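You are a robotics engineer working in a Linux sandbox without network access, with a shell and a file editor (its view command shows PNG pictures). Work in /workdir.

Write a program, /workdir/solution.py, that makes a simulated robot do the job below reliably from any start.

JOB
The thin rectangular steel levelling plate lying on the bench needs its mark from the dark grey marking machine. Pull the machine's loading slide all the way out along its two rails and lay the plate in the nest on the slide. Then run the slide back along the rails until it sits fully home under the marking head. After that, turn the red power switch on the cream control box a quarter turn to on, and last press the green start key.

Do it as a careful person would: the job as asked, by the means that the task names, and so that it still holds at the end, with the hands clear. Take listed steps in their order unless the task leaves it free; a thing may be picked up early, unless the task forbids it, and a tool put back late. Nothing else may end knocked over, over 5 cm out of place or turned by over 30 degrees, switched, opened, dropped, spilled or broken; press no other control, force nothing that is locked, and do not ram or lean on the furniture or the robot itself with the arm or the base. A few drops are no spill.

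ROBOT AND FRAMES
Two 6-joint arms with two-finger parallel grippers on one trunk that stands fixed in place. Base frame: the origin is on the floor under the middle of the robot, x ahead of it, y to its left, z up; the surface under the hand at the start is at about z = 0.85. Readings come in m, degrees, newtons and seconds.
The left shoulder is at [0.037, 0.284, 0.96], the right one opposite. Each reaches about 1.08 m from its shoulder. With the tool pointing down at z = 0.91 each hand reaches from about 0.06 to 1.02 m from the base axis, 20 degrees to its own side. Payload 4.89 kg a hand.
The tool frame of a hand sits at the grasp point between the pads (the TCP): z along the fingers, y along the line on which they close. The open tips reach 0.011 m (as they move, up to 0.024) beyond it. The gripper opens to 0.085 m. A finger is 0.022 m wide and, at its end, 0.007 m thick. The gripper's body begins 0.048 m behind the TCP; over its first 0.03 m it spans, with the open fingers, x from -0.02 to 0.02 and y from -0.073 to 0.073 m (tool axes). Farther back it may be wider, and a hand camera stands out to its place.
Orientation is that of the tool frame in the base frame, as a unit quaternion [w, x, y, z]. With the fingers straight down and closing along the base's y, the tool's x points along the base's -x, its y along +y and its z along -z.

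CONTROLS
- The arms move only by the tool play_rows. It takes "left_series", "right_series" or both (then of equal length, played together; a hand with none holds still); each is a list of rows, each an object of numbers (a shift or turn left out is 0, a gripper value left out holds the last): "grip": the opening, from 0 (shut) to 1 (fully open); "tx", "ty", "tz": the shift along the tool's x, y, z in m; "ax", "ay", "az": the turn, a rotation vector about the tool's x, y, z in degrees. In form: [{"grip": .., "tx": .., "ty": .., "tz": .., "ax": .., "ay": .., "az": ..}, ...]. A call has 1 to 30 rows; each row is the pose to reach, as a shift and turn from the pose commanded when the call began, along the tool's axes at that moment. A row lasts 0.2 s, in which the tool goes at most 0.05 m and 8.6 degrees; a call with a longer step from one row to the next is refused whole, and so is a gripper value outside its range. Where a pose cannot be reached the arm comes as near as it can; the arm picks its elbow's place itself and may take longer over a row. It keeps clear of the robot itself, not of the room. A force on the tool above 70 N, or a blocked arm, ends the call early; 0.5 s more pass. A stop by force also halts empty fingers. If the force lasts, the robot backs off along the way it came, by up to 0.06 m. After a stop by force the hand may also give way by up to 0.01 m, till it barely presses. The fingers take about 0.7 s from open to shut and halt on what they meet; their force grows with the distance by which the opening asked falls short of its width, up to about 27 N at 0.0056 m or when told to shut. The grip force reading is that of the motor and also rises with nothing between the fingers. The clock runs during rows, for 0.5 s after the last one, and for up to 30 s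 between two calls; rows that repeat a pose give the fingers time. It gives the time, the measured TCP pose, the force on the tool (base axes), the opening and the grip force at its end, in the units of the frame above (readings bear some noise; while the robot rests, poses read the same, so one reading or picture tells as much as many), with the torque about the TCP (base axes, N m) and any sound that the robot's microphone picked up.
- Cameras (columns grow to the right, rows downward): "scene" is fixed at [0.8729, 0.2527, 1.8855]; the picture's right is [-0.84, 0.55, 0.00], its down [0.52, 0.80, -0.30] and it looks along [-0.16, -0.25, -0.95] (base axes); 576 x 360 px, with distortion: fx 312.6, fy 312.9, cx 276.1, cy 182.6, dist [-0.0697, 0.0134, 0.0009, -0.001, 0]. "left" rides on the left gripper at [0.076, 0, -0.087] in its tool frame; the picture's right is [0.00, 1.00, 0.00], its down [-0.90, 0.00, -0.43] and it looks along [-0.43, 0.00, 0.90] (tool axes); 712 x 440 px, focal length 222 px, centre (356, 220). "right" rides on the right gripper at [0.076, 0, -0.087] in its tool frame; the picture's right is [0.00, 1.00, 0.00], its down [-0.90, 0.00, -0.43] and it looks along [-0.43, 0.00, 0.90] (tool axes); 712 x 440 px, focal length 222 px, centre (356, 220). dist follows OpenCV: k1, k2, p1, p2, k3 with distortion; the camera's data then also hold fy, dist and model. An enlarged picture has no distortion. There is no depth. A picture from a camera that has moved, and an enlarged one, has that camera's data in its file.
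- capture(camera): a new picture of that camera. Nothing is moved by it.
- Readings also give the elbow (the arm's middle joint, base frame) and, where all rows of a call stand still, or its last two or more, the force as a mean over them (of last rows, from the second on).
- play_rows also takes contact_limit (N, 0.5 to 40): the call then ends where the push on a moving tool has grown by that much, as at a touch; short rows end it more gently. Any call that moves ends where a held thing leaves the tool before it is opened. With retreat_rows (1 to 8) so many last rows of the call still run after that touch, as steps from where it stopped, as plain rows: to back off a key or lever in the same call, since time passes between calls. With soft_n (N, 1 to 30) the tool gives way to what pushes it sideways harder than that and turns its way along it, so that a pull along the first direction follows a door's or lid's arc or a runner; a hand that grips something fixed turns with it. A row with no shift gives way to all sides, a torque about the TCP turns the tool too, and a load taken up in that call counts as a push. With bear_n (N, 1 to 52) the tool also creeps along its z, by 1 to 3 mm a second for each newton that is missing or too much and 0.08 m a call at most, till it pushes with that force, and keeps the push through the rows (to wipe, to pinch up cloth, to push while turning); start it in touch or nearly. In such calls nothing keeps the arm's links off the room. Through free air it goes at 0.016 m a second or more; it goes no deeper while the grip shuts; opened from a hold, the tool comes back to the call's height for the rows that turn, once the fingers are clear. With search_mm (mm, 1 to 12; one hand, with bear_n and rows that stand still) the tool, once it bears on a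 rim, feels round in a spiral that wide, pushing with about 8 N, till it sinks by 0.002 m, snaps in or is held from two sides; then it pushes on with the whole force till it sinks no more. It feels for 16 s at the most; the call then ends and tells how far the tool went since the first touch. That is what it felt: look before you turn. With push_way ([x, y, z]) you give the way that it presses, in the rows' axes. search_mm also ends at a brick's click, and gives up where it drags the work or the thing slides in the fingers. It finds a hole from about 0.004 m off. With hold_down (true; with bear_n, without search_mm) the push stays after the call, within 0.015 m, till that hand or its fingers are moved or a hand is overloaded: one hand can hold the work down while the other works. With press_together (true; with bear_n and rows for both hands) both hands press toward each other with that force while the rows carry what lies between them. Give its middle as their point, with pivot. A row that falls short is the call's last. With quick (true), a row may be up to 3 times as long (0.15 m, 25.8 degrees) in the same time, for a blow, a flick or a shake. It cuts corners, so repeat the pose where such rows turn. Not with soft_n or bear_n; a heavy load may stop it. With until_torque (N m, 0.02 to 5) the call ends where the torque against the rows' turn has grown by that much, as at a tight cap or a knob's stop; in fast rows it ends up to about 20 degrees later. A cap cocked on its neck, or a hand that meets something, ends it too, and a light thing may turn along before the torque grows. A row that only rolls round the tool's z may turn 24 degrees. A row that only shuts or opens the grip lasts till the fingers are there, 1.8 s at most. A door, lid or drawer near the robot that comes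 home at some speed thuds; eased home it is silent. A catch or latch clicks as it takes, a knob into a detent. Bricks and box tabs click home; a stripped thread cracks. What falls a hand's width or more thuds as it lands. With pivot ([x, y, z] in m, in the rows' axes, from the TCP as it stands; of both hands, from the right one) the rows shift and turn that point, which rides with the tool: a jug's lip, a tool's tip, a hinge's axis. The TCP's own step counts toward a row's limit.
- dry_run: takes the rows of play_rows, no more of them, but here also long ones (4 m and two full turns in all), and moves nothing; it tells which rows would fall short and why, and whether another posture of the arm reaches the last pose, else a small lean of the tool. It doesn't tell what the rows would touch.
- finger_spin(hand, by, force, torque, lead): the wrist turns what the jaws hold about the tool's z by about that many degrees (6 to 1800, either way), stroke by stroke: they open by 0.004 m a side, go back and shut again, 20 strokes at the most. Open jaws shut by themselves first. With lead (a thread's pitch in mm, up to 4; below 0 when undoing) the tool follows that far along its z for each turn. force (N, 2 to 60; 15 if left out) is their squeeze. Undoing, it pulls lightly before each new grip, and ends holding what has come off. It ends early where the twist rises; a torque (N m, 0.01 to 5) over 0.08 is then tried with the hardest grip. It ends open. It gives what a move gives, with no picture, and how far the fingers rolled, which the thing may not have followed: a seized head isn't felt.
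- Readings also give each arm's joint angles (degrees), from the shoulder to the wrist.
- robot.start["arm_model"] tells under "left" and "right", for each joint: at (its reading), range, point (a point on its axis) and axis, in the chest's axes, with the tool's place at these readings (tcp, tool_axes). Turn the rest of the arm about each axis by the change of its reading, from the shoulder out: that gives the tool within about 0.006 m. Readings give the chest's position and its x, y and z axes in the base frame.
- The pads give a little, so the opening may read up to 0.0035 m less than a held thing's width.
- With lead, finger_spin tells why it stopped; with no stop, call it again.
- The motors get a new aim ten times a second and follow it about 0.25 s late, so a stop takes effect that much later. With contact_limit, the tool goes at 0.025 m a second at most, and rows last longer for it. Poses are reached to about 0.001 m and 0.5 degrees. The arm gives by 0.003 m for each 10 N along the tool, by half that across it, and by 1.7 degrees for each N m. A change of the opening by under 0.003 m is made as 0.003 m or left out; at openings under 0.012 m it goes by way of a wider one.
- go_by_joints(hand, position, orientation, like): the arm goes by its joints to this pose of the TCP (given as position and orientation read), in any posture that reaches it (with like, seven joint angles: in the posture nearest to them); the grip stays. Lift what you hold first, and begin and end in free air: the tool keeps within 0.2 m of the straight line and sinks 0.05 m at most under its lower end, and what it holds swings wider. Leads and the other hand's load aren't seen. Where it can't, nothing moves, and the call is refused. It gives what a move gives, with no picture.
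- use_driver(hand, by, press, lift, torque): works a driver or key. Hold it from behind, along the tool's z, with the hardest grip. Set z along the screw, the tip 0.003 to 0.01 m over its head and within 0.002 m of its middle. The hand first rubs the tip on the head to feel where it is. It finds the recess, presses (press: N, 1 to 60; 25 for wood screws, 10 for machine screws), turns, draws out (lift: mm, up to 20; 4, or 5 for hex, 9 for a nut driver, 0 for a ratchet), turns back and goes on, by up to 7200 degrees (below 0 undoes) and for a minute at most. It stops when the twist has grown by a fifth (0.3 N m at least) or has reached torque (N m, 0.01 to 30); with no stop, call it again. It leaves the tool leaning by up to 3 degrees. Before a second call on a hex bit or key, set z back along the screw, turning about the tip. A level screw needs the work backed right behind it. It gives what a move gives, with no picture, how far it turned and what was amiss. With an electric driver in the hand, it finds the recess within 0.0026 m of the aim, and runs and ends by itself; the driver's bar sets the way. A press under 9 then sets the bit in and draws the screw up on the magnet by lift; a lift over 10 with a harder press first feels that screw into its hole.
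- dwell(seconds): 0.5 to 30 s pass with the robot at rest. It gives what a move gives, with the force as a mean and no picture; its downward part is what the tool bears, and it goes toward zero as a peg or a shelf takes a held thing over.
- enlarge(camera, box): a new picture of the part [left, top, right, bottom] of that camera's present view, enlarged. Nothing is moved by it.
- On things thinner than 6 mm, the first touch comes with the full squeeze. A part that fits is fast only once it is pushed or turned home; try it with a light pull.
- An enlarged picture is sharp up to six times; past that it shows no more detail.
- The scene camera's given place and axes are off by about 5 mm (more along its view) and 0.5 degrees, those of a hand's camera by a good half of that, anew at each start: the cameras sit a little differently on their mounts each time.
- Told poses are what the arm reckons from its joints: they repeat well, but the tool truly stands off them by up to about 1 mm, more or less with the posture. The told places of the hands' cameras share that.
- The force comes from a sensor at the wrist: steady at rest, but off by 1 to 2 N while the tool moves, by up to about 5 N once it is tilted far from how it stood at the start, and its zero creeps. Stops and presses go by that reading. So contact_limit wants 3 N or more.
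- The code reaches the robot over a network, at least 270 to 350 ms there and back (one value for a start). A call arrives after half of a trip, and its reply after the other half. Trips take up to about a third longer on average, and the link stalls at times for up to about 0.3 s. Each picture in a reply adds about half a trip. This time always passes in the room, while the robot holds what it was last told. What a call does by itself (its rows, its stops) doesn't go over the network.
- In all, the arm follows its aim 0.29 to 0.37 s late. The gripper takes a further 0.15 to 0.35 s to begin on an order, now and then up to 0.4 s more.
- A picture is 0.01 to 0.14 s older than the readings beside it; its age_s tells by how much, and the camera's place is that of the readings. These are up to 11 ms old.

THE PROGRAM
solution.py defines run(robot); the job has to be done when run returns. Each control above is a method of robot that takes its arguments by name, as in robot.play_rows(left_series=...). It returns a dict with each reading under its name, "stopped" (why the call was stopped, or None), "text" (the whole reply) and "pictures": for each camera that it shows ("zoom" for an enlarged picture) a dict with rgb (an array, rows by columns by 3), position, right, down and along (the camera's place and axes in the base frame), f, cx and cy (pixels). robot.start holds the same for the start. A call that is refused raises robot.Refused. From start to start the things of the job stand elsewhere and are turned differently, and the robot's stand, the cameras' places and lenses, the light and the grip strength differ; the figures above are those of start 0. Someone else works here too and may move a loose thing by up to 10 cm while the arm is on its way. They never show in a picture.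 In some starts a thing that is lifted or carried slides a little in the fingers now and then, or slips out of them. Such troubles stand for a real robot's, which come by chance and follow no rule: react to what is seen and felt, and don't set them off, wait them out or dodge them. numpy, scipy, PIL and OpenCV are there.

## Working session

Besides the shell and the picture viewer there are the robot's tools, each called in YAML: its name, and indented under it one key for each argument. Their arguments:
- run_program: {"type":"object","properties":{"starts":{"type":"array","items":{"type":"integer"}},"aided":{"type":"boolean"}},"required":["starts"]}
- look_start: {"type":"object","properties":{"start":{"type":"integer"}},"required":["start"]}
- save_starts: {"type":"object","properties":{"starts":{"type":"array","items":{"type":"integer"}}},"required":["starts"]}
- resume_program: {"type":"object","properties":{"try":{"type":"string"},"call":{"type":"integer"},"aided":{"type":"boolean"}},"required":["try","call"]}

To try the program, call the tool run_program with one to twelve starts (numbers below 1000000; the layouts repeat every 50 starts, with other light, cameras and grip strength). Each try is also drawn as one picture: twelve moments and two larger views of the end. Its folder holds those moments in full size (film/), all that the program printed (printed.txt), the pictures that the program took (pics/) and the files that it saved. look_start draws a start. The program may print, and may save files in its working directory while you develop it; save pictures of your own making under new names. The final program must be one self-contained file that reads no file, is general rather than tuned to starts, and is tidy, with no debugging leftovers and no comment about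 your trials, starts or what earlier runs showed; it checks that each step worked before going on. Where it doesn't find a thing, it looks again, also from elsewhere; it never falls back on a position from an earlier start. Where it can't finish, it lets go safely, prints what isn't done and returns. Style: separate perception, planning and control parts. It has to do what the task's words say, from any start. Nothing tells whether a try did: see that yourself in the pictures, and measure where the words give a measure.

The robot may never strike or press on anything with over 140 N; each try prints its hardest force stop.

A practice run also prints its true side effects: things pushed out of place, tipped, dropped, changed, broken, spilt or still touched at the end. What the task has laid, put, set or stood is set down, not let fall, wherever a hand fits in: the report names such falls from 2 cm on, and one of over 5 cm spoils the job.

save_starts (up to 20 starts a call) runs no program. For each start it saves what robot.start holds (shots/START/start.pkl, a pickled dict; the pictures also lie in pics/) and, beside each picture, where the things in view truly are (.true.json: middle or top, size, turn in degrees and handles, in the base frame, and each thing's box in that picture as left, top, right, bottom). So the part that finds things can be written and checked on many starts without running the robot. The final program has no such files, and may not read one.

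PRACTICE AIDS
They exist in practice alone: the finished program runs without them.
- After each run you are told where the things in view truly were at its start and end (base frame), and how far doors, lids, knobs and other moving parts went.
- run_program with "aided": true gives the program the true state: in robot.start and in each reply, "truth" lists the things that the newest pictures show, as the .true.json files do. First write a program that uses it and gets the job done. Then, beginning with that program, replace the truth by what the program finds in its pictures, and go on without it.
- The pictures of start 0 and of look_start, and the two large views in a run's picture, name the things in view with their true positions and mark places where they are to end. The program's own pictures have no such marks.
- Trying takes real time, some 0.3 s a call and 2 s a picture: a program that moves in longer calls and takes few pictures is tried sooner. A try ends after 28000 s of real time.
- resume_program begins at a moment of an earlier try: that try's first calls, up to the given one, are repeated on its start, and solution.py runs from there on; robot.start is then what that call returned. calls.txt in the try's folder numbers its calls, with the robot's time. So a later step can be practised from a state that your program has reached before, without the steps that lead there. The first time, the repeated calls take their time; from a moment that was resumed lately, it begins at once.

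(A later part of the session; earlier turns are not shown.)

run_program:
  starts: [105,100,102,104,107,112,114,116,118,119,120,122]
  aided: true

```text
start 105: the program ran to its end; ended at 183 s after 85 calls; force stops 0; side effects: none; picture: runs/024_start105/film.png
truly, at the start (base frame, m): dot-peen marker loading slide middle [0.871, -0.065, 0.894], slid to 0.0 (shut 0.0, open 0.17); one hundred by fifty millimetre levelling plate middle [0.553, -0.03, 0.851], turned -19.0 degrees; dot-peen marker marking nest top [0.877, -0.071, 0.9], turned -135.0 degrees; dot-peen marker power switch middle [0.684, -0.146, 0.916], turned to 0.0 degrees (shut 0.0, open 90.0); dot-peen marker start key middle [0.589, -0.25, 0.92], slid to -0.0 (shut 0.0, open 0.005); dot-peen marker text dial middle [0.634, -0.196, 0.916], turned to -0.0 degrees (shut 0.0, open 90.0); dot-peen marker stylus middle [0.877, -0.071, 1.046], slid to 0.0 (shut 0.0, open 0.047); mushroomed electrode middle [0.828, 0.291, 0.88], turned -135.0 degrees
truly, at the end (base frame, m): dot-peen marker loading slide middle [0.871, -0.065, 0.894], slid to 0.0 (shut 0.0, open 0.17); one hundred by fifty millimetre levelling plate middle [0.874, -0.069, 0.903], turned 45.0 degrees; dot-peen marker marking nest top [0.877, -0.071, 0.9], turned -135.0 degrees; dot-peen marker power switch middle [0.684, -0.146, 0.916], turned to 90.0 degrees (shut 0.0, open 90.0); dot-peen marker start key middle [0.589, -0.25, 0.92], slid to -0.0 (shut 0.0, open 0.005); dot-peen marker text dial middle [0.634, -0.196, 0.916], turned to -0.0 degrees (shut 0.0, open 90.0)
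truly, parts that move: dot-peen marker loading slide slides from 0 (shut) to 170 (open) mm: 0 at the start, 0 to 170 on the way, 0 at the end; dot-peen marker power switch turns from 0 (shut) to 90 (open) degrees: 0 at the start, 0 to 90 on the way, 90 at the end; dot-peen marker start key slides from 0 (shut) to 5 (open) mm: -0 at the start, -0 to 4.2 on the way, -0 at the end; dot-peen marker text dial turns from 0 (shut) to 90 (open) degrees: -0 at the start, -0 to -0 on the way, -0 at the end; dot-peen marker stylus slides from 0 (shut) to 47 (open) mm: 0 at the start, 0 to 45.6 on the way, 0.3 at the end; caps drawer slides from 0 (shut) to 464 (open) mm: 0 at the start, 0 to 0 on the way, 0 at the end; bushes drawer slides from 0 (shut) to 464 (open) mm: 0 at the start, 0 to 0 on the way, 0 at the end
calibrate find_plate pull_slide_out pick_plate carry_plate lay_plate seat_plate push_slide_home read_panel read_panel
The plate is loaded, the power is on and the start key has been pressed.

start 100: the program ran to its end; ended at 187 s after 93 calls; force stops 0; side effects: none; picture: runs/024_start100/film.png
truly, at the start (base frame, m): dot-peen marker loading slide middle [0.906, -0.1, 0.894], slid to 0.0 (shut 0.0, open 0.17); one hundred by fifty millimetre levelling plate middle [0.956, 0.298, 0.851], turned -124.0 degrees; dot-peen marker marking nest top [0.912, -0.106, 0.9], turned -135.0 degrees; dot-peen marker power switch middle [0.719, -0.182, 0.916], turned to 0.0 degrees (shut 0.0, open 90.0); dot-peen marker start key middle [0.624, -0.285, 0.92], slid to -0.0 (shut 0.0, open 0.005); dot-peen marker text dial middle [0.669, -0.231, 0.916], turned to -0.0 degrees (shut 0.0, open 90.0)
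truly, at the end (base frame, m): dot-peen marker loading slide middle [0.906, -0.1, 0.894], slid to 0.0 (shut 0.0, open 0.17); one hundred by fifty millimetre levelling plate middle [0.91, -0.104, 0.903], turned -135.0 degrees; dot-peen marker marking nest top [0.912, -0.106, 0.9], turned -135.0 degrees; dot-peen marker power switch middle [0.719, -0.182, 0.916], turned to 90.0 degrees (shut 0.0, open 90.0); dot-peen marker start key middle [0.624, -0.285, 0.92], slid to -0.0 (shut 0.0, open 0.005); dot-peen marker text dial middle [0.669, -0.231, 0.916], turned to -0.0 degrees (shut 0.0, open 90.0)
truly, parts that move: dot-peen marker loading slide slides from 0 (shut) to 170 (open) mm: 0 at the start, 0 to 170 on the way, 0 at the end; dot-peen marker power switch turns from 0 (shut) to 90 (open) degrees: 0 at the start, 0 to 90 on the way, 90 at the end; dot-peen marker start key slides from 0 (shut) to 5 (open) mm: -0 at the start, -0 to 4.3 on the way, -0 at the end; dot-peen marker text dial turns from 0 (shut) to 90 (open) degrees: -0 at the start, -0 to -0 on the way, -0 at the end; caps drawer slides from 0 (shut) to 464 (open) mm: 0 at the start, 0 to 0 on the way, 0 at the end; dot-peen marker stylus slides from 0 (shut) to 47 (open) mm: 0 at the start, 0 to 0 on the way, 0 at the end; bushes drawer slides from 0 (shut) to 464 (open) mm: 0 at the start, 0 to 0 on the way, 0 at the end; tip dresser power switch turns from 0 (shut) to 90 (open) degrees: 0 at the start, 0 to 0 on the way, 0 at the end
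calibrate find_plate slide_plate find_plate pull_slide_out pick_plate carry_plate lay_plate seat_plate push_slide_home read_panel read_panel
The plate is loaded, the power is on and the start key has been pressed.

start 102: the program ran to its end; ended at 189 s after 99 calls; force stops 0; side effects: none; picture: runs/024_start102/film.png
truly, at the start (base frame, m): dot-peen marker loading slide middle [0.871, -0.065, 0.894], slid to 0.0 (shut 0.0, open 0.17); one hundred by fifty millimetre levelling plate middle [0.544, 0.123, 0.851], turned 19.0 degrees; dot-peen marker marking nest top [0.877, -0.071, 0.9], turned -135.0 degrees; dot-peen marker power switch middle [0.684, -0.146, 0.916], turned to 0.0 degrees (shut 0.0, open 90.0); dot-peen marker start key middle [0.589, -0.25, 0.92], slid to -0.0 (shut 0.0, open 0.005); dot-peen marker text dial middle [0.634, -0.196, 0.916], turned to -0.0 degrees (shut 0.0, open 90.0); mushroomed electrode middle [0.888, 0.351, 0.88], turned -135.0 degrees; mushroomed electrode middle [0.945, 0.407, 0.88], turned -135.0 degrees; caps drawer middle [0.704, 0.004, 0.688], slid to 0.0 (shut 0.0, open 0.464)
truly, at the end (base frame, m): dot-peen marker loading slide middle [0.871, -0.065, 0.894], slid to 0.0 (shut 0.0, open 0.17); one hundred by fifty millimetre levelling plate middle [0.876, -0.069, 0.903], turned 45.0 degrees; dot-peen marker marking nest top [0.877, -0.071, 0.9], turned -135.0 degrees; dot-peen marker power switch middle [0.684, -0.146, 0.916], turned to 90.0 degrees (shut 0.0, open 90.0); dot-peen marker start key middle [0.589, -0.25, 0.92], slid to -0.0 (shut 0.0, open 0.005); dot-peen marker text dial middle [0.634, -0.196, 0.916], turned to -0.0 degrees (shut 0.0, open 90.0)
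truly, parts that move: dot-peen marker loading slide slides from 0 (shut) to 170 (open) mm: 0 at the start, 0 to 170 on the way, 0 at the end; dot-peen marker power switch turns from 0 (shut) to 90 (open) degrees: 0 at the start, 0 to 90 on the way, 90 at the end; dot-peen marker start key slides from 0 (shut) to 5 (open) mm: -0 at the start, -0 to 4 on the way, -0 at the end; dot-peen marker text dial turns from 0 (shut) to 90 (open) degrees: -0 at the start, -0 to -0 on the way, -0 at the end; caps drawer slides from 0 (shut) to 464 (open) mm: 0 at the start, 0 to 0 on the way, 0 at the end; bushes drawer slides from 0 (shut) to 464 (open) mm: 0 at the start, 0 to 0 on the way, 0 at the end; dot-peen marker stylus slides from 0 (shut) to 47 (open) mm: 0 at the start, 0 to 0 on the way, 0 at the end
calibrate find_plate pull_slide_out pick_plate carry_plate find_plate pick_plate carry_plate lay_plate seat_plate push_slide_home read_panel read_panel
The plate is loaded, the power is on and the start key has been pressed.

start 104: the program ran to its end; ended at 166 s after 85 calls; force stops 0; side effects: none; picture: runs/024_start104/film.png
truly, at the start (base frame, m): dot-peen marker loading slide middle [0.835, -0.029, 0.894], slid to 0.0 (shut 0.0, open 0.17); one hundred by fifty millimetre levelling plate middle [0.931, 0.385, 0.851], turned 15.0 degrees; dot-peen marker marking nest top [0.841, -0.035, 0.9], turned -135.0 degrees; dot-peen marker power switch middle [0.648, -0.111, 0.916], turned to 0.0 degrees (shut 0.0, open 90.0); dot-peen marker start key middle [0.554, -0.214, 0.92], slid to -0.0 (shut 0.0, open 0.005); dot-peen marker text dial middle [0.599, -0.16, 0.916], turned to -0.0 degrees (shut 0.0, open 90.0)
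truly, at the end (base frame, m): dot-peen marker loading slide middle [0.835, -0.029, 0.894], slid to 0.0 (shut 0.0, open 0.17); one hundred by fifty millimetre levelling plate middle [0.839, -0.033, 0.903], turned 45.0 degrees; dot-peen marker marking nest top [0.841, -0.035, 0.9], turned -135.0 degrees; dot-peen marker power switch middle [0.648, -0.111, 0.916], turned to 90.0 degrees (shut 0.0, open 90.0); dot-peen marker start key middle [0.554, -0.214, 0.92], slid to -0.0 (shut 0.0, open 0.005); dot-peen marker text dial middle [0.599, -0.16, 0.916], turned to -0.0 degrees (shut 0.0, open 90.0)
truly, parts that move: dot-peen marker loading slide slides from 0 (shut) to 170 (open) mm: 0 at the start, 0 to 170 on the way, 0 at the end; dot-peen marker power switch turns from 0 (shut) to 90 (open) degrees: 0 at the start, 0 to 90 on the way, 90 at the end; dot-peen marker start key slides from 0 (shut) to 5 (open) mm: -0 at the start, -0 to 4.2 on the way, -0 at the end; dot-peen marker text dial turns from 0 (shut) to 90 (open) degrees: -0 at the start, -0 to -0 on the way, -0 at the end; caps drawer slides from 0 (shut) to 464 (open) mm: 0 at the start, 0 to 0 on the way, 0 at the end; bushes drawer slides from 0 (shut) to 464 (open) mm: 0 at the start, 0 to 0 on the way, 0 at the end; dot-peen marker stylus slides from 0 (shut) to 47 (open) mm: 0 at the start, 0 to 0 on the way, 0 at the end; tip dresser dressing head slides from 0 (shut) to 112 (open) mm: -0 at the start, -0 to -0 on the way, -0 at the end
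calibrate find_plate pull_slide_out pick_plate carry_plate lay_plate seat_plate push_slide_home read_panel read_panel
The plate is loaded, the power is on and the start key has been pressed.

start 107: the program ran to its end; ended at 202 s after 94 calls; force stops 0; side effects: none; picture: runs/024_start107/film.png
truly, at the start (base frame, m): dot-peen marker loading slide middle [0.871, -0.065, 0.894], slid to 0.0 (shut 0.0, open 0.17); one hundred by fifty millimetre levelling plate middle [0.81, 0.121, 0.851], turned -46.0 degrees; dot-peen marker marking nest top [0.877, -0.071, 0.9], turned -135.0 degrees; dot-peen marker power switch middle [0.684, -0.146, 0.916], turned to 0.0 degrees (shut 0.0, open 90.0); dot-peen marker start key middle [0.589, -0.25, 0.92], slid to -0.0 (shut 0.0, open 0.005); dot-peen marker text dial middle [0.634, -0.196, 0.916], turned to -0.0 degrees (shut 0.0, open 90.0); dot-peen marker stylus middle [0.877, -0.071, 1.046], slid to 0.0 (shut 0.0, open 0.047)
truly, at the end (base frame, m): dot-peen marker loading slide middle [0.871, -0.065, 0.894], slid to 0.0 (shut 0.0, open 0.17); one hundred by fifty millimetre levelling plate middle [0.875, -0.069, 0.903], turned -135.0 degrees; dot-peen marker marking nest top [0.877, -0.071, 0.9], turned -135.0 degrees; dot-peen marker power switch middle [0.684, -0.146, 0.916], turned to 90.0 degrees (shut 0.0, open 90.0); dot-peen marker start key middle [0.589, -0.25, 0.92], slid to -0.0 (shut 0.0, open 0.005); dot-peen marker text dial middle [0.634, -0.196, 0.916], turned to -0.0 degrees (shut 0.0, open 90.0)
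truly, parts that move: dot-peen marker loading slide slides from 0 (shut) to 170 (open) mm: 0 at the start, 0 to 170 on the way, 0 at the end; dot-peen marker power switch turns from 0 (shut) to 90 (open) degrees: 0 at the start, 0 to 90 on the way, 90 at the end; dot-peen marker start key slides from 0 (shut) to 5 (open) mm: -0 at the start, -0 to 4.5 on the way, -0 at the end; dot-peen marker text dial turns from 0 (shut) to 90 (open) degrees: -0 at the start, -0 to -0 on the way, -0 at the end; dot-peen marker stylus slides from 0 (shut) to 47 (open) mm: 0 at the start, 0 to 0 on the way, 0 at the end; caps drawer slides from 0 (shut) to 464 (open) mm: 0 at the start, 0 to 0 on the way, 0 at the end; bushes drawer slides from 0 (shut) to 464 (open) mm: 0 at the start, 0 to 0 on the way, 0 at the end; tip dresser dressing head slides from 0 (shut) to 112 (open) mm: -0 at the start, -0 to -0 on the way, -0 at the end
calibrate find_plate slide_plate find_plate pull_slide_out pick_plate carry_plate lay_plate seat_plate push_slide_home read_panel read_panel
The plate is loaded, the power is on and the start key has been pressed.

start 112: the program ran to its end; ended at 192 s after 98 calls; force stops 0; side effects: none; picture: runs/024_start112/film.png
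truly, at the start (base frame, m): dot-peen marker loading slide middle [0.871, -0.065, 0.894], slid to 0.0 (shut 0.0, open 0.17); one hundred by fifty millimetre levelling plate middle [0.911, 0.329, 0.851], turned -19.0 degrees; dot-peen marker marking nest top [0.877, -0.071, 0.9], turned -135.0 degrees; dot-peen marker power switch middle [0.684, -0.146, 0.916], turned to 0.0 degrees (shut 0.0, open 90.0); dot-peen marker start key middle [0.589, -0.25, 0.92], slid to -0.0 (shut 0.0, open 0.005); dot-peen marker text dial middle [0.634, -0.196, 0.916], turned to -0.0 degrees (shut 0.0, open 90.0); dot-peen marker stylus middle [0.877, -0.071, 1.046], slid to 0.0 (shut 0.0, open 0.047)
truly, at the end (base frame, m): dot-peen marker loading slide middle [0.871, -0.065, 0.894], slid to 0.0 (shut 0.0, open 0.17); one hundred by fifty millimetre levelling plate middle [0.875, -0.069, 0.903], turned 45.0 degrees; dot-peen marker marking nest top [0.877, -0.071, 0.9], turned -135.0 degrees; dot-peen marker power switch middle [0.684, -0.146, 0.916], turned to 90.0 degrees (shut 0.0, open 90.0); dot-peen marker start key middle [0.589, -0.25, 0.92], slid to -0.0 (shut 0.0, open 0.005); dot-peen marker text dial middle [0.634, -0.196, 0.916], turned to -0.0 degrees (shut 0.0, open 90.0)
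truly, parts that move: dot-peen marker loading slide slides from 0 (shut) to 170 (open) mm: 0 at the start, 0 to 170 on the way, 0 at the end; dot-peen marker power switch turns from 0 (shut) to 90 (open) degrees: 0 at the start, 0 to 90 on the way, 90 at the end; dot-peen marker start key slides from 0 (shut) to 5 (open) mm: -0 at the start, -0 to 4.1 on the way, -0 at the end; dot-peen marker text dial turns from 0 (shut) to 90 (open) degrees: -0 at the start, -0 to -0 on the way, -0 at the end; dot-peen marker stylus slides from 0 (shut) to 47 (open) mm: 0 at the start, 0 to 45.6 on the way, 0.3 at the end; caps drawer slides from 0 (shut) to 464 (open) mm: 0 at the start, 0 to 0 on the way, 0 at the end; bushes drawer slides from 0 (shut) to 464 (open) mm: 0 at the start, 0 to 0 on the way, 0 at the end; tip dresser dressing head slides from 0 (shut) to 112 (open) mm: -0 at the start, -0 to -0 on the way, -0 at the end
calibrate find_plate pull_slide_out pick_plate carry_plate find_plate pick_plate carry_plate lay_plate seat_plate push_slide_home read_panel read_panel
The plate is loaded, the power is on and the start key has been pressed.

start 114: the program ran to its end; ended at 236 s after 122 calls; force stops 0; side effects: none; picture: runs/024_start114/film.png
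truly, at the start (base frame, m): dot-peen marker loading slide middle [0.941, -0.065, 0.894], slid to 0.0 (shut 0.0, open 0.17); one hundred by fifty millimetre levelling plate middle [0.993, 0.298, 0.851], turned -136.0 degrees; dot-peen marker marking nest top [0.948, -0.071, 0.9], turned -135.0 degrees; dot-peen marker power switch middle [0.754, -0.146, 0.916], turned to 0.0 degrees (shut 0.0, open 90.0); dot-peen marker start key middle [0.66, -0.25, 0.92], slid to -0.0 (shut 0.0, open 0.005); dot-peen marker text dial middle [0.705, -0.196, 0.916], turned to -0.0 degrees (shut 0.0, open 90.0)
truly, at the end (base frame, m): dot-peen marker loading slide middle [0.941, -0.065, 0.894], slid to 0.0 (shut 0.0, open 0.17); one hundred by fifty millimetre levelling plate middle [0.946, -0.069, 0.903], turned -135.0 degrees; dot-peen marker marking nest top [0.948, -0.071, 0.9], turned -135.0 degrees; dot-peen marker power switch middle [0.754, -0.146, 0.916], turned to 90.0 degrees (shut 0.0, open 90.0); dot-peen marker start key middle [0.66, -0.25, 0.92], slid to -0.0 (shut 0.0, open 0.005)
truly, parts that move: dot-peen marker loading slide slides from 0 (shut) to 170 (open) mm: 0 at the start, 0 to 170 on the way, 0 at the end; dot-peen marker power switch turns from 0 (shut) to 90 (open) degrees: 0 at the start, 0 to 90 on the way, 90 at the end; dot-peen marker start key slides from 0 (shut) to 5 (open) mm: -0 at the start, -0 to 4.4 on the way, -0 at the end; dot-peen marker text dial turns from 0 (shut) to 90 (open) degrees: -0 at the start, -0 to -0 on the way, -0 at the end; caps drawer slides from 0 (shut) to 464 (open) mm: 0 at the start, 0 to 0 on the way, 0 at the end; dot-peen marker stylus slides from 0 (shut) to 47 (open) mm: 0 at the start, 0 to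 45.6 on the way, 0.3 at the end; bushes drawer slides from 0 (shut) to 464 (open) mm: 0 at the start, 0 to 0 on the way, 0 at the end; tip dresser dressing head slides from 0 (shut) to 112 (open) mm: -0 at the start, -0 to -0 on the way, -0 at the end
calibrate find_plate slide_plate find_plate pull_slide_out pick_plate carry_plate find_plate pick_plate carry_plate find_plate pick_plate carry_plate lay_plate seat_plate push_slide_home read_panel read_panel
The plate is loaded, the power is on and the start key has been pressed.

start 116: the program ran to its end; ended at 168 s after 82 calls; force stops 0; side effects: none; picture: runs/024_start116/film.png
truly, at the start (base frame, m): dot-peen marker loading slide middle [0.871, -0.065, 0.894], slid to 0.0 (shut 0.0, open 0.17); one hundred by fifty millimetre levelling plate middle [0.761, 0.252, 0.851], turned 21.0 degrees; dot-peen marker marking nest top [0.877, -0.071, 0.9], turned -135.0 degrees; dot-peen marker power switch middle [0.684, -0.146, 0.916], turned to 0.0 degrees (shut 0.0, open 90.0); dot-peen marker start key middle [0.589, -0.25, 0.92], slid to -0.0 (shut 0.0, open 0.005); dot-peen marker text dial middle [0.634, -0.196, 0.916], turned to -0.0 degrees (shut 0.0, open 90.0); mushroomed electrode middle [0.904, 0.367, 0.88], turned -135.0 degrees; dot-peen marker stylus middle [0.877, -0.071, 1.046], slid to 0.0 (shut 0.0, open 0.047)
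truly, at the end (base frame, m): dot-peen marker loading slide middle [0.871, -0.065, 0.894], slid to 0.0 (shut 0.0, open 0.17); one hundred by fifty millimetre levelling plate middle [0.876, -0.069, 0.903], turned 45.0 degrees; dot-peen marker power switch middle [0.684, -0.146, 0.916], turned to 90.0 degrees (shut 0.0, open 90.0); dot-peen marker start key middle [0.589, -0.25, 0.92], slid to -0.0 (shut 0.0, open 0.005); dot-peen marker text dial middle [0.634, -0.196, 0.916], turned to -0.0 degrees (shut 0.0, open 90.0)
truly, parts that move: dot-peen marker loading slide slides from 0 (shut) to 170 (open) mm: 0 at the start, 0 to 170 on the way, 0 at the end; dot-peen marker power switch turns from 0 (shut) to 90 (open) degrees: 0 at the start, 0 to 90 on the way, 90 at the end; dot-peen marker start key slides from 0 (shut) to 5 (open) mm: -0 at the start, -0 to 4.4 on the way, -0 at the end; dot-peen marker text dial turns from 0 (shut) to 90 (open) degrees: -0 at the start, -0 to -0 on the way, -0 at the end; dot-peen marker stylus slides from 0 (shut) to 47 (open) mm: 0 at the start, 0 to 45.6 on the way, 0.3 at the end; caps drawer slides from 0 (shut) to 464 (open) mm: 0 at the start, 0 to 0 on the way, 0 at the end; bushes drawer slides from 0 (shut) to 464 (open) mm: 0 at the start, 0 to 0 on the way, 0 at the end
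calibrate find_plate pull_slide_out pick_plate carry_plate lay_plate seat_plate push_slide_home read_panel read_panel
The plate is loaded, the power is on and the start key has been pressed.

start 118: the program ran to its end; ended at 181 s after 86 calls; force stops 0; side effects: none; picture: runs/024_start118/film.png
truly, at the start (base frame, m): dot-peen marker loading slide middle [0.906, -0.1, 0.894], slid to 0.0 (shut 0.0, open 0.17); one hundred by fifty millimetre levelling plate middle [0.631, 0.028, 0.851], turned 0.0 degrees; dot-peen marker marking nest top [0.912, -0.106, 0.9], turned -135.0 degrees; dot-peen marker power switch middle [0.719, -0.182, 0.916], turned to 0.0 degrees (shut 0.0, open 90.0); dot-peen marker start key middle [0.624, -0.285, 0.92], slid to -0.0 (shut 0.0, open 0.005); dot-peen marker text dial middle [0.669, -0.231, 0.916], turned to -0.0 degrees (shut 0.0, open 90.0); dot-peen marker stylus middle [0.912, -0.106, 1.046], slid to 0.0 (shut 0.0, open 0.047)
truly, at the end (base frame, m): dot-peen marker loading slide middle [0.906, -0.1, 0.894], slid to 0.0 (shut 0.0, open 0.17); one hundred by fifty millimetre levelling plate middle [0.911, -0.104, 0.903], turned 45.0 degrees; dot-peen marker marking nest top [0.912, -0.106, 0.9], turned -135.0 degrees; dot-peen marker power switch middle [0.719, -0.182, 0.916], turned to 90.0 degrees (shut 0.0, open 90.0); dot-peen marker start key middle [0.624, -0.285, 0.92], slid to -0.0 (shut 0.0, open 0.005); dot-peen marker text dial middle [0.669, -0.231, 0.916], turned to -0.0 degrees (shut 0.0, open 90.0)
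truly, parts that move: dot-peen marker loading slide slides from 0 (shut) to 170 (open) mm: 0 at the start, 0 to 170 on the way, 0 at the end; dot-peen marker power switch turns from 0 (shut) to 90 (open) degrees: 0 at the start, 0 to 90 on the way, 90 at the end; dot-peen marker start key slides from 0 (shut) to 5 (open) mm: -0 at the start, -0 to 4.4 on the way, -0 at the end; dot-peen marker text dial turns from 0 (shut) to 90 (open) degrees: -0 at the start, -0 to -0 on the way, -0 at the end; dot-peen marker stylus slides from 0 (shut) to 47 (open) mm: 0 at the start, 0 to 45.6 on the way, 0.3 at the end; caps drawer slides from 0 (shut) to 464 (open) mm: 0 at the start, 0 to 0 on the way, 0 at the end; bushes drawer slides from 0 (shut) to 464 (open) mm: 0 at the start, 0 to 0 on the way, 0 at the end
calibrate find_plate pull_slide_out pick_plate carry_plate lay_plate seat_plate push_slide_home read_panel read_panel
The plate is loaded, the power is on and the start key has been pressed.

start 119: the program ran to its end; ended at 170 s after 83 calls; force stops 0; side effects: none; picture: runs/024_start119/film.png
truly, at the start (base frame, m): dot-peen marker loading slide middle [0.906, -0.1, 0.894], slid to 0.0 (shut 0.0, open 0.17); one hundred by fifty millimetre levelling plate middle [0.645, -0.008, 0.851], turned 10.0 degrees; dot-peen marker marking nest top [0.912, -0.106, 0.9], turned -135.0 degrees; dot-peen marker power switch middle [0.719, -0.182, 0.916], turned to 0.0 degrees (shut 0.0, open 90.0); dot-peen marker start key middle [0.624, -0.285, 0.92], slid to -0.0 (shut 0.0, open 0.005); dot-peen marker text dial middle [0.669, -0.231, 0.916], turned to -0.0 degrees (shut 0.0, open 90.0); dot-peen marker stylus middle [0.912,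 -0.106, 1.046], slid to 0.0 (shut 0.0, open 0.047); mushroomed electrode middle [0.858, 0.25, 0.88], turned -135.0 degrees
truly, at the end (base frame, m): dot-peen marker loading slide middle [0.906, -0.1, 0.894], slid to 0.0 (shut 0.0, open 0.17); one hundred by fifty millimetre levelling plate middle [0.91, -0.104, 0.903], turned 45.0 degrees; dot-peen marker marking nest top [0.912, -0.106, 0.9], turned -135.0 degrees; dot-peen marker power switch middle [0.719, -0.182, 0.916], turned to 90.0 degrees (shut 0.0, open 90.0); dot-peen marker start key middle [0.624, -0.285, 0.92], slid to -0.0 (shut 0.0, open 0.005); dot-peen marker text dial middle [0.669, -0.231, 0.916], turned to -0.0 degrees (shut 0.0, open 90.0)
truly, parts that move: dot-peen marker loading slide slides from 0 (shut) to 170 (open) mm: 0 at the start, 0 to 170 on the way, 0 at the end; dot-peen marker power switch turns from 0 (shut) to 90 (open) degrees: 0 at the start, 0 to 90 on the way, 90 at the end; dot-peen marker start key slides from 0 (shut) to 5 (open) mm: -0 at the start, -0 to 4.1 on the way, -0 at the end; dot-peen marker text dial turns from 0 (shut) to 90 (open) degrees: -0 at the start, -0 to -0 on the way, -0 at the end; dot-peen marker stylus slides from 0 (shut) to 47 (open) mm: 0 at the start, 0 to 45.6 on the way, 0.3 at the end; caps drawer slides from 0 (shut) to 464 (open) mm: 0 at the start, 0 to 0 on the way, 0 at the end; bushes drawer slides from 0 (shut) to 464 (open) mm: 0 at the start, 0 to 0 on the way, 0 at the end
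calibrate find_plate pull_slide_out pick_plate carry_plate lay_plate seat_plate push_slide_home read_panel read_panel
The plate is loaded, the power is on and the start key has been pressed.

start 120: the program ran to its end; ended at 180 s after 86 calls; force stops 0; side effects: none; picture: runs/024_start120/film.png
truly, at the start (base frame, m): dot-peen marker loading slide middle [0.871, -0.065, 0.894], slid to 0.0 (shut 0.0, open 0.17); one hundred by fifty millimetre levelling plate middle [0.808, 0.216, 0.851], turned -175.0 degrees; dot-peen marker marking nest top [0.877, -0.071, 0.9], turned -135.0 degrees; dot-peen marker power switch middle [0.684, -0.146, 0.916], turned to 0.0 degrees (shut 0.0, open 90.0); dot-peen marker start key middle [0.589, -0.25, 0.92], slid to -0.0 (shut 0.0, open 0.005); dot-peen marker text dial middle [0.634, -0.196, 0.916], turned to -0.0 degrees (shut 0.0, open 90.0); dot-peen marker stylus middle [0.877, -0.071, 1.046], slid to 0.0 (shut 0.0, open 0.047)
truly, at the end (base frame, m): dot-peen marker loading slide middle [0.871, -0.065, 0.894], slid to 0.0 (shut 0.0, open 0.17); one hundred by fifty millimetre levelling plate middle [0.875, -0.068, 0.903], turned -135.0 degrees; dot-peen marker marking nest top [0.877, -0.071, 0.9], turned -135.0 degrees; dot-peen marker power switch middle [0.684, -0.146, 0.916], turned to 90.0 degrees (shut 0.0, open 90.0); dot-peen marker start key middle [0.589, -0.25, 0.92], slid to -0.0 (shut 0.0, open 0.005); dot-peen marker text dial middle [0.634, -0.196, 0.916], turned to -0.0 degrees (shut 0.0, open 90.0)
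truly, parts that move: dot-peen marker loading slide slides from 0 (shut) to 170 (open) mm: 0 at the start, 0 to 170 on the way, 0 at the end; dot-peen marker power switch turns from 0 (shut) to 90 (open) degrees: 0 at the start, 0 to 90 on the way, 90 at the end; dot-peen marker start key slides from 0 (shut) to 5 (open) mm: -0 at the start, -0 to 4.4 on the way, -0 at the end; dot-peen marker text dial turns from 0 (shut) to 90 (open) degrees: -0 at the start, -0 to -0 on the way, -0 at the end; dot-peen marker stylus slides from 0 (shut) to 47 (open) mm: 0 at the start, 0 to 45.6 on the way, 0.3 at the end; caps drawer slides from 0 (shut) to 464 (open) mm: 0 at the start, 0 to 0 on the way, 0 at the end; bushes drawer slides from 0 (shut) to 464 (open) mm: 0 at the start, 0 to 0 on the way, 0 at the end; tip dresser dressing head slides from 0 (shut) to 112 (open) mm: -0 at the start, -0 to -0 on the way, -0 at the end
calibrate find_plate pull_slide_out pick_plate carry_plate lay_plate seat_plate push_slide_home read_panel read_panel
The plate is loaded, the power is on and the start key has been pressed.

start 122: the program ran to its end; ended at 218 s after 116 calls; force stops 0; side effects: none; picture: runs/024_start122/film.png
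truly, at the start (base frame, m): dot-peen marker loading slide middle [0.871, -0.065, 0.894], slid to 0.0 (shut 0.0, open 0.17); one hundred by fifty millimetre levelling plate middle [0.695, 0.216, 0.851], turned 41.0 degrees; dot-peen marker marking nest top [0.877, -0.071, 0.9], turned -135.0 degrees; dot-peen marker power switch middle [0.684, -0.146, 0.916], turned to 0.0 degrees (shut 0.0, open 90.0); dot-peen marker start key middle [0.589, -0.25, 0.92], slid to -0.0 (shut 0.0, open 0.005); dot-peen marker text dial middle [0.634, -0.196, 0.916], turned to -0.0 degrees (shut 0.0, open 90.0); dot-peen marker stylus middle [0.877, -0.071, 1.046], slid to 0.0 (shut 0.0, open 0.047)
truly, at the end (base frame, m): dot-peen marker loading slide middle [0.871, -0.065, 0.894], slid to 0.0 (shut 0.0, open 0.17); one hundred by fifty millimetre levelling plate middle [0.874, -0.069, 0.903], turned 45.0 degrees; dot-peen marker marking nest top [0.877, -0.071, 0.9], turned -135.0 degrees; dot-peen marker power switch middle [0.684, -0.146, 0.916], turned to 90.0 degrees (shut 0.0, open 90.0); dot-peen marker start key middle [0.589, -0.25, 0.92], slid to -0.0 (shut 0.0, open 0.005); dot-peen marker text dial middle [0.634, -0.196, 0.916], turned to -0.0 degrees (shut 0.0, open 90.0)
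truly, parts that move: dot-peen marker loading slide slides from 0 (shut) to 170 (open) mm: 0 at the start, 0 to 170 on the way, 0 at the end; dot-peen marker power switch turns from 0 (shut) to 90 (open) degrees: 0 at the start, 0 to 90 on the way, 90 at the end; dot-peen marker start key slides from 0 (shut) to 5 (open) mm: -0 at the start, -0 to 4.4 on the way, -0 at the end; dot-peen marker text dial turns from 0 (shut) to 90 (open) degrees: -0 at the start, -0 to -0 on the way, -0 at the end; dot-peen marker stylus slides from 0 (shut) to 47 (open) mm: 0 at the start, 0 to 45.6 on the way, 0.3 at the end; caps drawer slides from 0 (shut) to 464 (open) mm: 0 at the start, 0 to 0 on the way, 0 at the end; bushes drawer slides from 0 (shut) to 464 (open) mm: 0 at the start, 0 to 0 on the way, 0 at the end
calibrate find_plate pull_slide_out pick_plate carry_plate find_plate pick_plate carry_plate find_plate pick_plate carry_plate lay_plate seat_plate push_slide_home read_panel read_panel
The plate is loaded, the power is on and the start key has been pressed.
```

```bash
cd /workdir; cat runs/018_start23/printed.txt | head -40; tail -25 runs/018_start23/solution.py; for s in 100 102 104 107 105 112 116; do echo "== $s"; tail -9 runs/024_start$s/trace.txt | grep -E '^\s*\[' | sed -E 's/stopped in row ([0-9]+).*/STOP\1/; s/ T\[[^]]*\]//; s/^ +//' | cut -c1-150; done
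```

```text
162.6
0 [0.0003] 1 [0.0003] 2 [0.0003] 3 [0.0003] 4 [0.0003] 5 [0.0003] 6 [0.0003] 167.6 []
7 [0.0003] 169.8 []
8 [0.0003] 172.1 []
9 [0.0003] 174.4 []
10 [0.0003] 176.6 []
11 [0.0003] 178.9 []
                job.let_go()
                job.withdraw()
            except (Failure, robot.Refused) as trouble:
                print(f"The hand stays where it is, because {trouble}.")
            return
    print("The plate is loaded, the power is on and the start key has been pressed.")


def run(robot):
    from PIL import Image
    st=robot.start
    w,x,y,z=st['left_orientation']
    pose=make_pose(st['left_position'],Rotation.from_quat([x,y,z,w]).as_matrix())
    M=shift(0.912,-0.106,0.85)@turn(Z,135)
    goal=M@pointing((0.15,0.26,0.135),0,45)
    rows=[dict(zip(ROW_KEYS,twist_between(pose,p).tolist())) for p in straight(pose,goal,0.035)[1:]]
    for r in rows: r['grip']=1.0
    d=robot.play_rows(left_series=rows); print(d['clock'])
    ims=[]
    for i in range(12):
        r=robot.capture(camera='left')
        print(i,[ t.get('now') for t in r.get('truth',[]) if 'stylus' in t['name']],end=' ')
        ims.append(r['pictures']['left']['rgb'][::-1,::-1][60:340,100:612:])
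        if i>5: d=robot.dwell(seconds=1); print(d['clock'],[l for l in d['text'].split('\n') if 'heard' in l])
    Image.fromarray(np.vstack([np.hstack(ims[i:i+3]) for i in (0,3,6,9)])).save('watch.png')
== 100
[87] 170.9 l 2r  [117.3 330.8  80.6][-0.1 44.9 -0. ] w0.0 F[-0.2, 0.4, -0.2]  
[88] 174.1 l 10r {'contact_limit': 10} [103.  330.3  80.4][-0.1 44.5  0. ] w0.0 F[-2.6, 2.7, -0.2] ['heard: click'] STOP10
[89] 175.2 l 1r  [115.5 330.6  80.6][-0.1 45.5  0. ] w0.0 F[0.2, -0.2, -0.5]  
[90] 176.8 l 2r  [149.  330.3  80.3][-0.1 44.9 -0. ] w0.0 F[0.5, -0.2, -0.3]  
[91] 180.5 l 14r  [354.5  10.7 258.1][22.2 22.7 -2.6] w0.0 F[-0.7, -0.1, -0.2]  
[92] 184.3 l 14r  [691.1   5.1 370.3][44.9 -0.2 -0. ] w0.0 F[-0.6, 0.2, -0.1]  
[93] 186.4 l 1r  [690.9   5.2 370.5][44.8 -0.3 -0.1] w0.0851 F[-0.3, 0.3, 0.3]  
== 102
[93] 173.9 l 2r  [116.6 329.6  80.8][-0.9 44.7 -0.6] w0.0 F[-0.9, -1.9, 1.9]  
[94] 177.0 l 10r {'contact_limit': 10} [104.6 330.   80.6][-0.  44.8 -0.1] w0.0 F[-3.1, 0.9, 1.4] ['heard: click'] STOP10
[95] 178.1 l 1r  [115.7 329.8  80.5][ 0.3 45.3  0.2] w0.0 F[-0.5, -2.1, 1.4]  
[96] 179.4 l 2r  [149.6 329.4  80.1][ 0.3 45.3  0.2] w0.0 F[-0.5, -2.1, 1.6]  
[97] 183.1 l 13r  [320.8  17.6 247.1][22.  22.4 -2.7] w0.0 F[-0.8, -1.5, 0.2]  
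[98] 186.7 l 13r  [643.4   3.3 369. ][45.2  0.1  0.3] w0.0 F[-0.1, 0.2, -0.6]  
[99] 188.7 l 1r  [643.7   3.5 368.8][45.2 -0.1  0.2] w0.0851 F[-0.3, -0.1, -0.2]  
== 104
[79] 151.2 l 3r  [149.1 329.8  80.4][ 0.  44.9 -0. ] w0.0 F[2.6, -2.3, 0.0]  
[80] 152.5 l 2r  [117.6 330.1  81.1][ 0.  44.8  0. ] w0.0 F[2.1, -2.2, 0.7]  
[81] 155.4 l 10r {'contact_limit': 10} [104.  329.8  80.9][-0.5 45.1 -0.5] w0.0 F[-0.8, 0.8, 0.6] ['heard: click'] STOP10
[82] 156.6 l 1r  [115.9 329.2  80.6][-0.1 45.4 -0. ] w0.0 F[2.0, -2.1, 0.0]  
[83] 157.9 l 2r  [149.9 330.3  80.7][ 0.  44.9 -0. ] w0.0 F[2.2, -2.4, 0.4]  
[84] 163.6 l 24r  [591.3  -0.8 369.6][44.3  0.1  0.1] w0.0 F[0.5, -0.3, 0.4]  
[85] 165.5 l 1r  [591.3  -0.8 369.8][44.7  0.   0.1] w0.0846 F[0.4, -0.2, 0.6]  
== 107
[88] 185.9 l 2r  [115.4 329.6  80.4][-0.3 44.9  0.1] w0.0 F[-0.3, 1.0, -1.8]  
[89] 189.1 l 10r {'contact_limit': 10} [101.4 330.9  80.5][ 0.1 44.9 -0. ] w0.0 F[-2.6, 4.3, -1.7] ['heard: click'] STOP10
[90] 190.3 l 1r  [114.6 330.5  79.4][ 0.1 44.9  0.1] w0.0 F[0.4, 0.7, -2.3]  
[91] 191.8 l 2r  [147.8 330.3  80.4][-0.2 45.2 -0. ] w0.0 F[0.0, 1.4, -2.3]  
[92] 195.4 l 13r  [321.1  21.2 245.9][22.2 22.7 -2.4] w0.0 F[0.4, 0.6, -1.4]  
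[93] 199.2 l 13r  [641.4   6.5 371.9][45.1 -0.1 -0.1] w0.0 F[0.2, 0.1, -0.4]  
[94] 201.4 l 1r  [641.2   6.4 371.8][45.1 -0.3 -0.2] w0.0851 F[0.5, -0.3, -0.5]  
== 105
[79] 167.6 l 2r  [115.8 330.8  80.3][-0.  44.9  0.1] w0.0 F[0.1, 0.0, 0.1]  
[80] 170.7 l 10r {'contact_limit': 10} [103.  329.8  79.9][-0.  44.8  0. ] w0.0 F[-1.6, 2.5, 0.3] ['heard: click'] STOP10
[81] 171.8 l 1r  [114.4 331.2  80. ][ 0.1 45.4  0.2] w0.0 F[0.8, -0.1, 0.2]  
[82] 173.3 l 2r  [148.4 330.6  79.4][-0.1 44.9 -0.1] w0.0 F[0.3, -0.3, 0.2]  
[83] 176.9 l 13r  [320.1  18.1 245.3][22.  22.5 -2.4] w0.0 F[-0.2, -0.6, -0.2]  
[84] 180.5 l 13r  [639.8   3.1 370.6][44.9  0.2  0. ] w0.0 F[0.0, -0.2, -0.1]  
[85] 182.7 l 1r  [639.6   3.  370.5][44.9  0.1 -0.1] w0.0847 F[0.0, -0.1, -0.3]  
== 112
[92] 177.6 l 2r  [115.5 330.1  79.8][ 0.1 44.9  0.2] w0.0 F[-1.2, 0.4, 5.4]  
[93] 180.6 l 10r {'contact_limit': 10} [101.6 330.2  80.4][-0.2 44.9 -0.5] w0.0 F[-3.5, 4.0, 6.0] ['heard: click'] STOP10
[94] 181.8 l 1r  [114.2 330.3  80.2][-0.4 45.3  0.1] w0.0 F[-0.6, 0.3, 6.0]  
[95] 183.2 l 2r  [147.3 330.9  80.2][-0.1 45.  -0.4] w0.0 F[-0.9, 0.7, 6.1]  
[96] 186.7 l 13r  [319.8  18.2 245.2][22.1 22.3 -2.7] w0.0 F[-0.3, 0.2, 1.7]  
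[97] 190.3 l 13r  [641.4   3.4 370.1][44.9 -0.1 -0. ] w0.0 F[-0.1, -0.2, -0.1]  
[98] 192.3 l 1r  [641.1   3.2 370. ][44.9 -0.3 -0.1] w0.0851 F[0.3, -0.3, -0.3]  
== 116
[76] 152.9 l 2r  [115.5 329.4  81. ][ 0.6 44.9  0.5] w0.0 F[-0.2, 1.9, 0.3]  
[77] 156.0 l 10r {'contact_limit': 10} [101.2 328.9  80.7][-0.4 44.9 -0.2] w0.0 F[-1.8, 3.9, 0.2] ['heard: click'] STOP10
[78] 157.2 l 1r  [114.  329.1  80.6][-0.4 45.  -0.2] w0.0 F[-0.1, 1.5, -0.1]  
[79] 158.6 l 2r  [147.7 329.   79.5][ 0.1 45.1  0.5] w0.0 F[-0.2, 1.2, 0.0]  
[80] 162.2 l 13r  [320.6  19.7 245.3][22.4 22.8 -2. ] w0.0 F[-1.0, 0.6, -0.2]  
[81] 165.8 l 13r  [639.8   4.9 371.9][45.3  0.2 -0.5] w0.0 F[0.0, 0.2, 0.0]  
[82] 168.1 l 1r  [639.6   5.1 371.9][45.3  0.1 -0.5] w0.0853 F[0.0, -0.3, 0.0]  
```

```bash
cd /workdir; for d in runs/02[34]_start*; do f=$d/trace.txt; awk -v d=$(basename $d) '/left the tool/{match($0,/\[ *[-0-9. ]+\]\[/); p=substr($0,RSTART,RLENGTH-1); w=1} w&&/find_plate ->/{match($0,/\[[-0-9. ]+\]\[[-0-9. ]+\]/); print d, "slip at", p, "found", substr($0,RSTART,RLENGTH); w=0}' $f; done; echo; grep -c "STOP\|contact_limit': 4" runs/024_start*/trace.txt | head -0; python3 dev/p14.py 024; python3 dev/p14.py 023
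```

```text
023_start101 slip at [304.6 133.1  35.4] found [299.7 123.4   3. ][-99.5   0.    0. ]
023_start115 slip at [ 378.4 -345.9   34. ] found [ 378.4 -346.4    3. ][-6.7  0.   0. ]
023_start52 slip at [169.7 140.7  83.1] found [169.3 142.    3. ][-90.7   0.    0. ]
023_start58 slip at [ 327.3 -247.    37.9] found [ 346.4 -270.1    3. ][-132.5    0.     0. ]
023_start58 slip at [ 300.4 -227.9   38.2] found [ 330.8 -259.6    3. ][-128.8    0.     0. ]
024_start102 slip at [172.3 138.4  82.4] found [174.8 141.1   3. ][-91.   0.   0.]
024_start112 slip at [ 207.9 -215.2   36.1] found [ 221.1 -238.4    3. ][-127.4    0.     0. ]
024_start114 slip at [ 312.1 -107.8   37.2] found [ 312.5 -163.3    3. ][-90.8   0.    0. ]
024_start114 slip at [311.4 -62.3  35.9] found [ 312.5 -118.2    3. ][-90.6   0.    0. ]
024_start122 slip at [270.4 -98.6  37.5] found [304.  -85.3   3. ][-93.4   0.    0. ]
024_start122 slip at [299.6 -87.8  34.2] found [304.5 -85.2   3. ][-94.8   0.    0. ]

024_start10 yaws   90   90   90 | before-after  -0.1  -0.3   0.0 | held-after  -0.2  -0.2  -0.1 | plate-nest   3.0   0.4  89.9 | pred x 2.4
024_start10 yaws  -90  -90  -90 | before-after   0.2  -0.1  -0.0 | held-after  -0.2  -0.1   0.2 | plate-nest   2.2  -0.3  89.9 | pred x 1.8
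024_start10 yaws   90   90   90 | before-after   0.0  -0.1   0.1 | held-after   0.0  -0.1   0.0 | plate-nest   3.4  -0.2  90.2 | pred x 2.8
024_start10 yaws  -90   90   90 | before-after  -0.5   0.6  -0.1 | held-after   0.1  -0.1  -0.1 | plate-nest   3.2   0.6  89.6 | pred x 3.0
024_start10 yaws  -90  -90  -90 | before-after   0.3   0.0   0.0 | held-after   0.0  -0.2  -0.1 | plate-nest   2.6   0.3  89.9 | pred x 2.4
024_start11 yaws   90   90   90 | before-after  -0.1  -0.2  -0.0 | held-after   0.1  -0.1   0.2 | plate-nest   2.6   0.6  90.4 | pred x 2.8
024_start11 yaws   90   90   90 | before-after   0.0  -0.1  -0.1 | held-after  -0.5  -0.6  -0.1 | plate-nest   2.5  -0.1  90.1 | pred x 1.5
024_start11 yaws  -90  -90  -90 | before-after   0.0   0.2   0.0 | held-after   0.2   0.4   0.1 | plate-nest   2.3  -0.3  90.3 | pred x 2.5
024_start11 yaws  -90  -90  -90 | before-after  -0.2   0.3   0.0 | held-after  -0.1   0.1   0.0 | plate-nest   2.6  -0.4  90.3 | pred x 1.5
024_start11 yaws  -90  -90  -90 | before-after  -0.2   0.1  -0.0 | held-after  -0.2   0.2  -0.0 | plate-nest   2.8  -0.1  89.9 | pred x 2.4
024_start12 yaws  -90   90   90 | before-after  -1.8   0.3   0.0 | held-after   0.1  -0.1   0.0 | plate-nest   2.8  -0.8  90.2 | pred x 2.5
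024_start12 yaws  -90  -90  -90 | before-after   0.3   0.1  -0.1 | held-after   0.1   0.1  -0.1 | plate-nest   3.0   0.3  89.7 | pred x 3.1
023_start10 yaws  -90  -90  -90 | before-after   0.1   0.0   0.0 | held-after   0.1   0.1  -0.1 | plate-nest   2.9   0.5  90.1 | pred x 2.7
023_start10 yaws  -90   90   90 | before-after   1.6   1.2   0.1 | held-after   0.0   0.4   0.0 | plate-nest   2.7   0.2  89.8 | pred x 2.6
023_start10 yaws  -90   90   90 | before-after   0.0   0.6  -0.1 | held-after   0.2  -0.1  -0.2 | plate-nest   3.5   0.2  89.6 | pred x 3.6
023_start10 yaws   90   90   90 | before-after  -0.1   0.1   0.0 | held-after  -0.1   0.0   0.0 | plate-nest   2.6   0.4  90.5 | pred x 2.3
023_start11 yaws  -90   90   90 | before-after  -0.8   1.0  -0.1 | held-after  -0.3  -0.1  -0.2 | plate-nest   2.4  -0.5  89.9 | pred x 1.8
023_start11 yaws   90   90   90 | before-after   0.1   0.1   0.0 | held-after  -0.1   0.2   0.0 | plate-nest   2.7  -0.2  89.7 | pred x 2.2
023_start11 yaws  -90  -90  -90 | before-after  -0.1   0.1   0.0 | held-after   0.3   0.0  -0.0 | plate-nest   2.5   0.0  89.9 | pred x 2.6
023_start11 yaws  -90  -90  -90 | before-after   0.0   0.1  -0.1 | held-after  -0.1   0.1  -0.1 | plate-nest   2.5   0.3  89.7 | pred x 1.8
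023_start52 yaws  -90  -90  -90 | before-after   0.4   0.1  -0.0 | held-after   0.4  -0.1  -0.1 | plate-nest   2.4   0.3  89.8 | pred x 2.7
023_start58 yaws  -90   90  -90 | before-after  -0.1  -0.4   0.0 | held-after  -1.0  -2.1   0.1 | plate-nest   2.4   0.1  90.0 | pred x 1.2
023_start6  yaws  -90  -90  -90 | before-after   0.1  -0.1   0.1 | held-after   0.2  -0.2  -0.1 | plate-nest   2.4   0.2  89.9 | pred x 2.4
023_start67 yaws  -90   90   90 | before-after  -0.5   1.1  -0.1 | held-after   0.0  -0.1  -0.2 | plate-nest   2.6   0.6  89.9 | pred x 2.4
```

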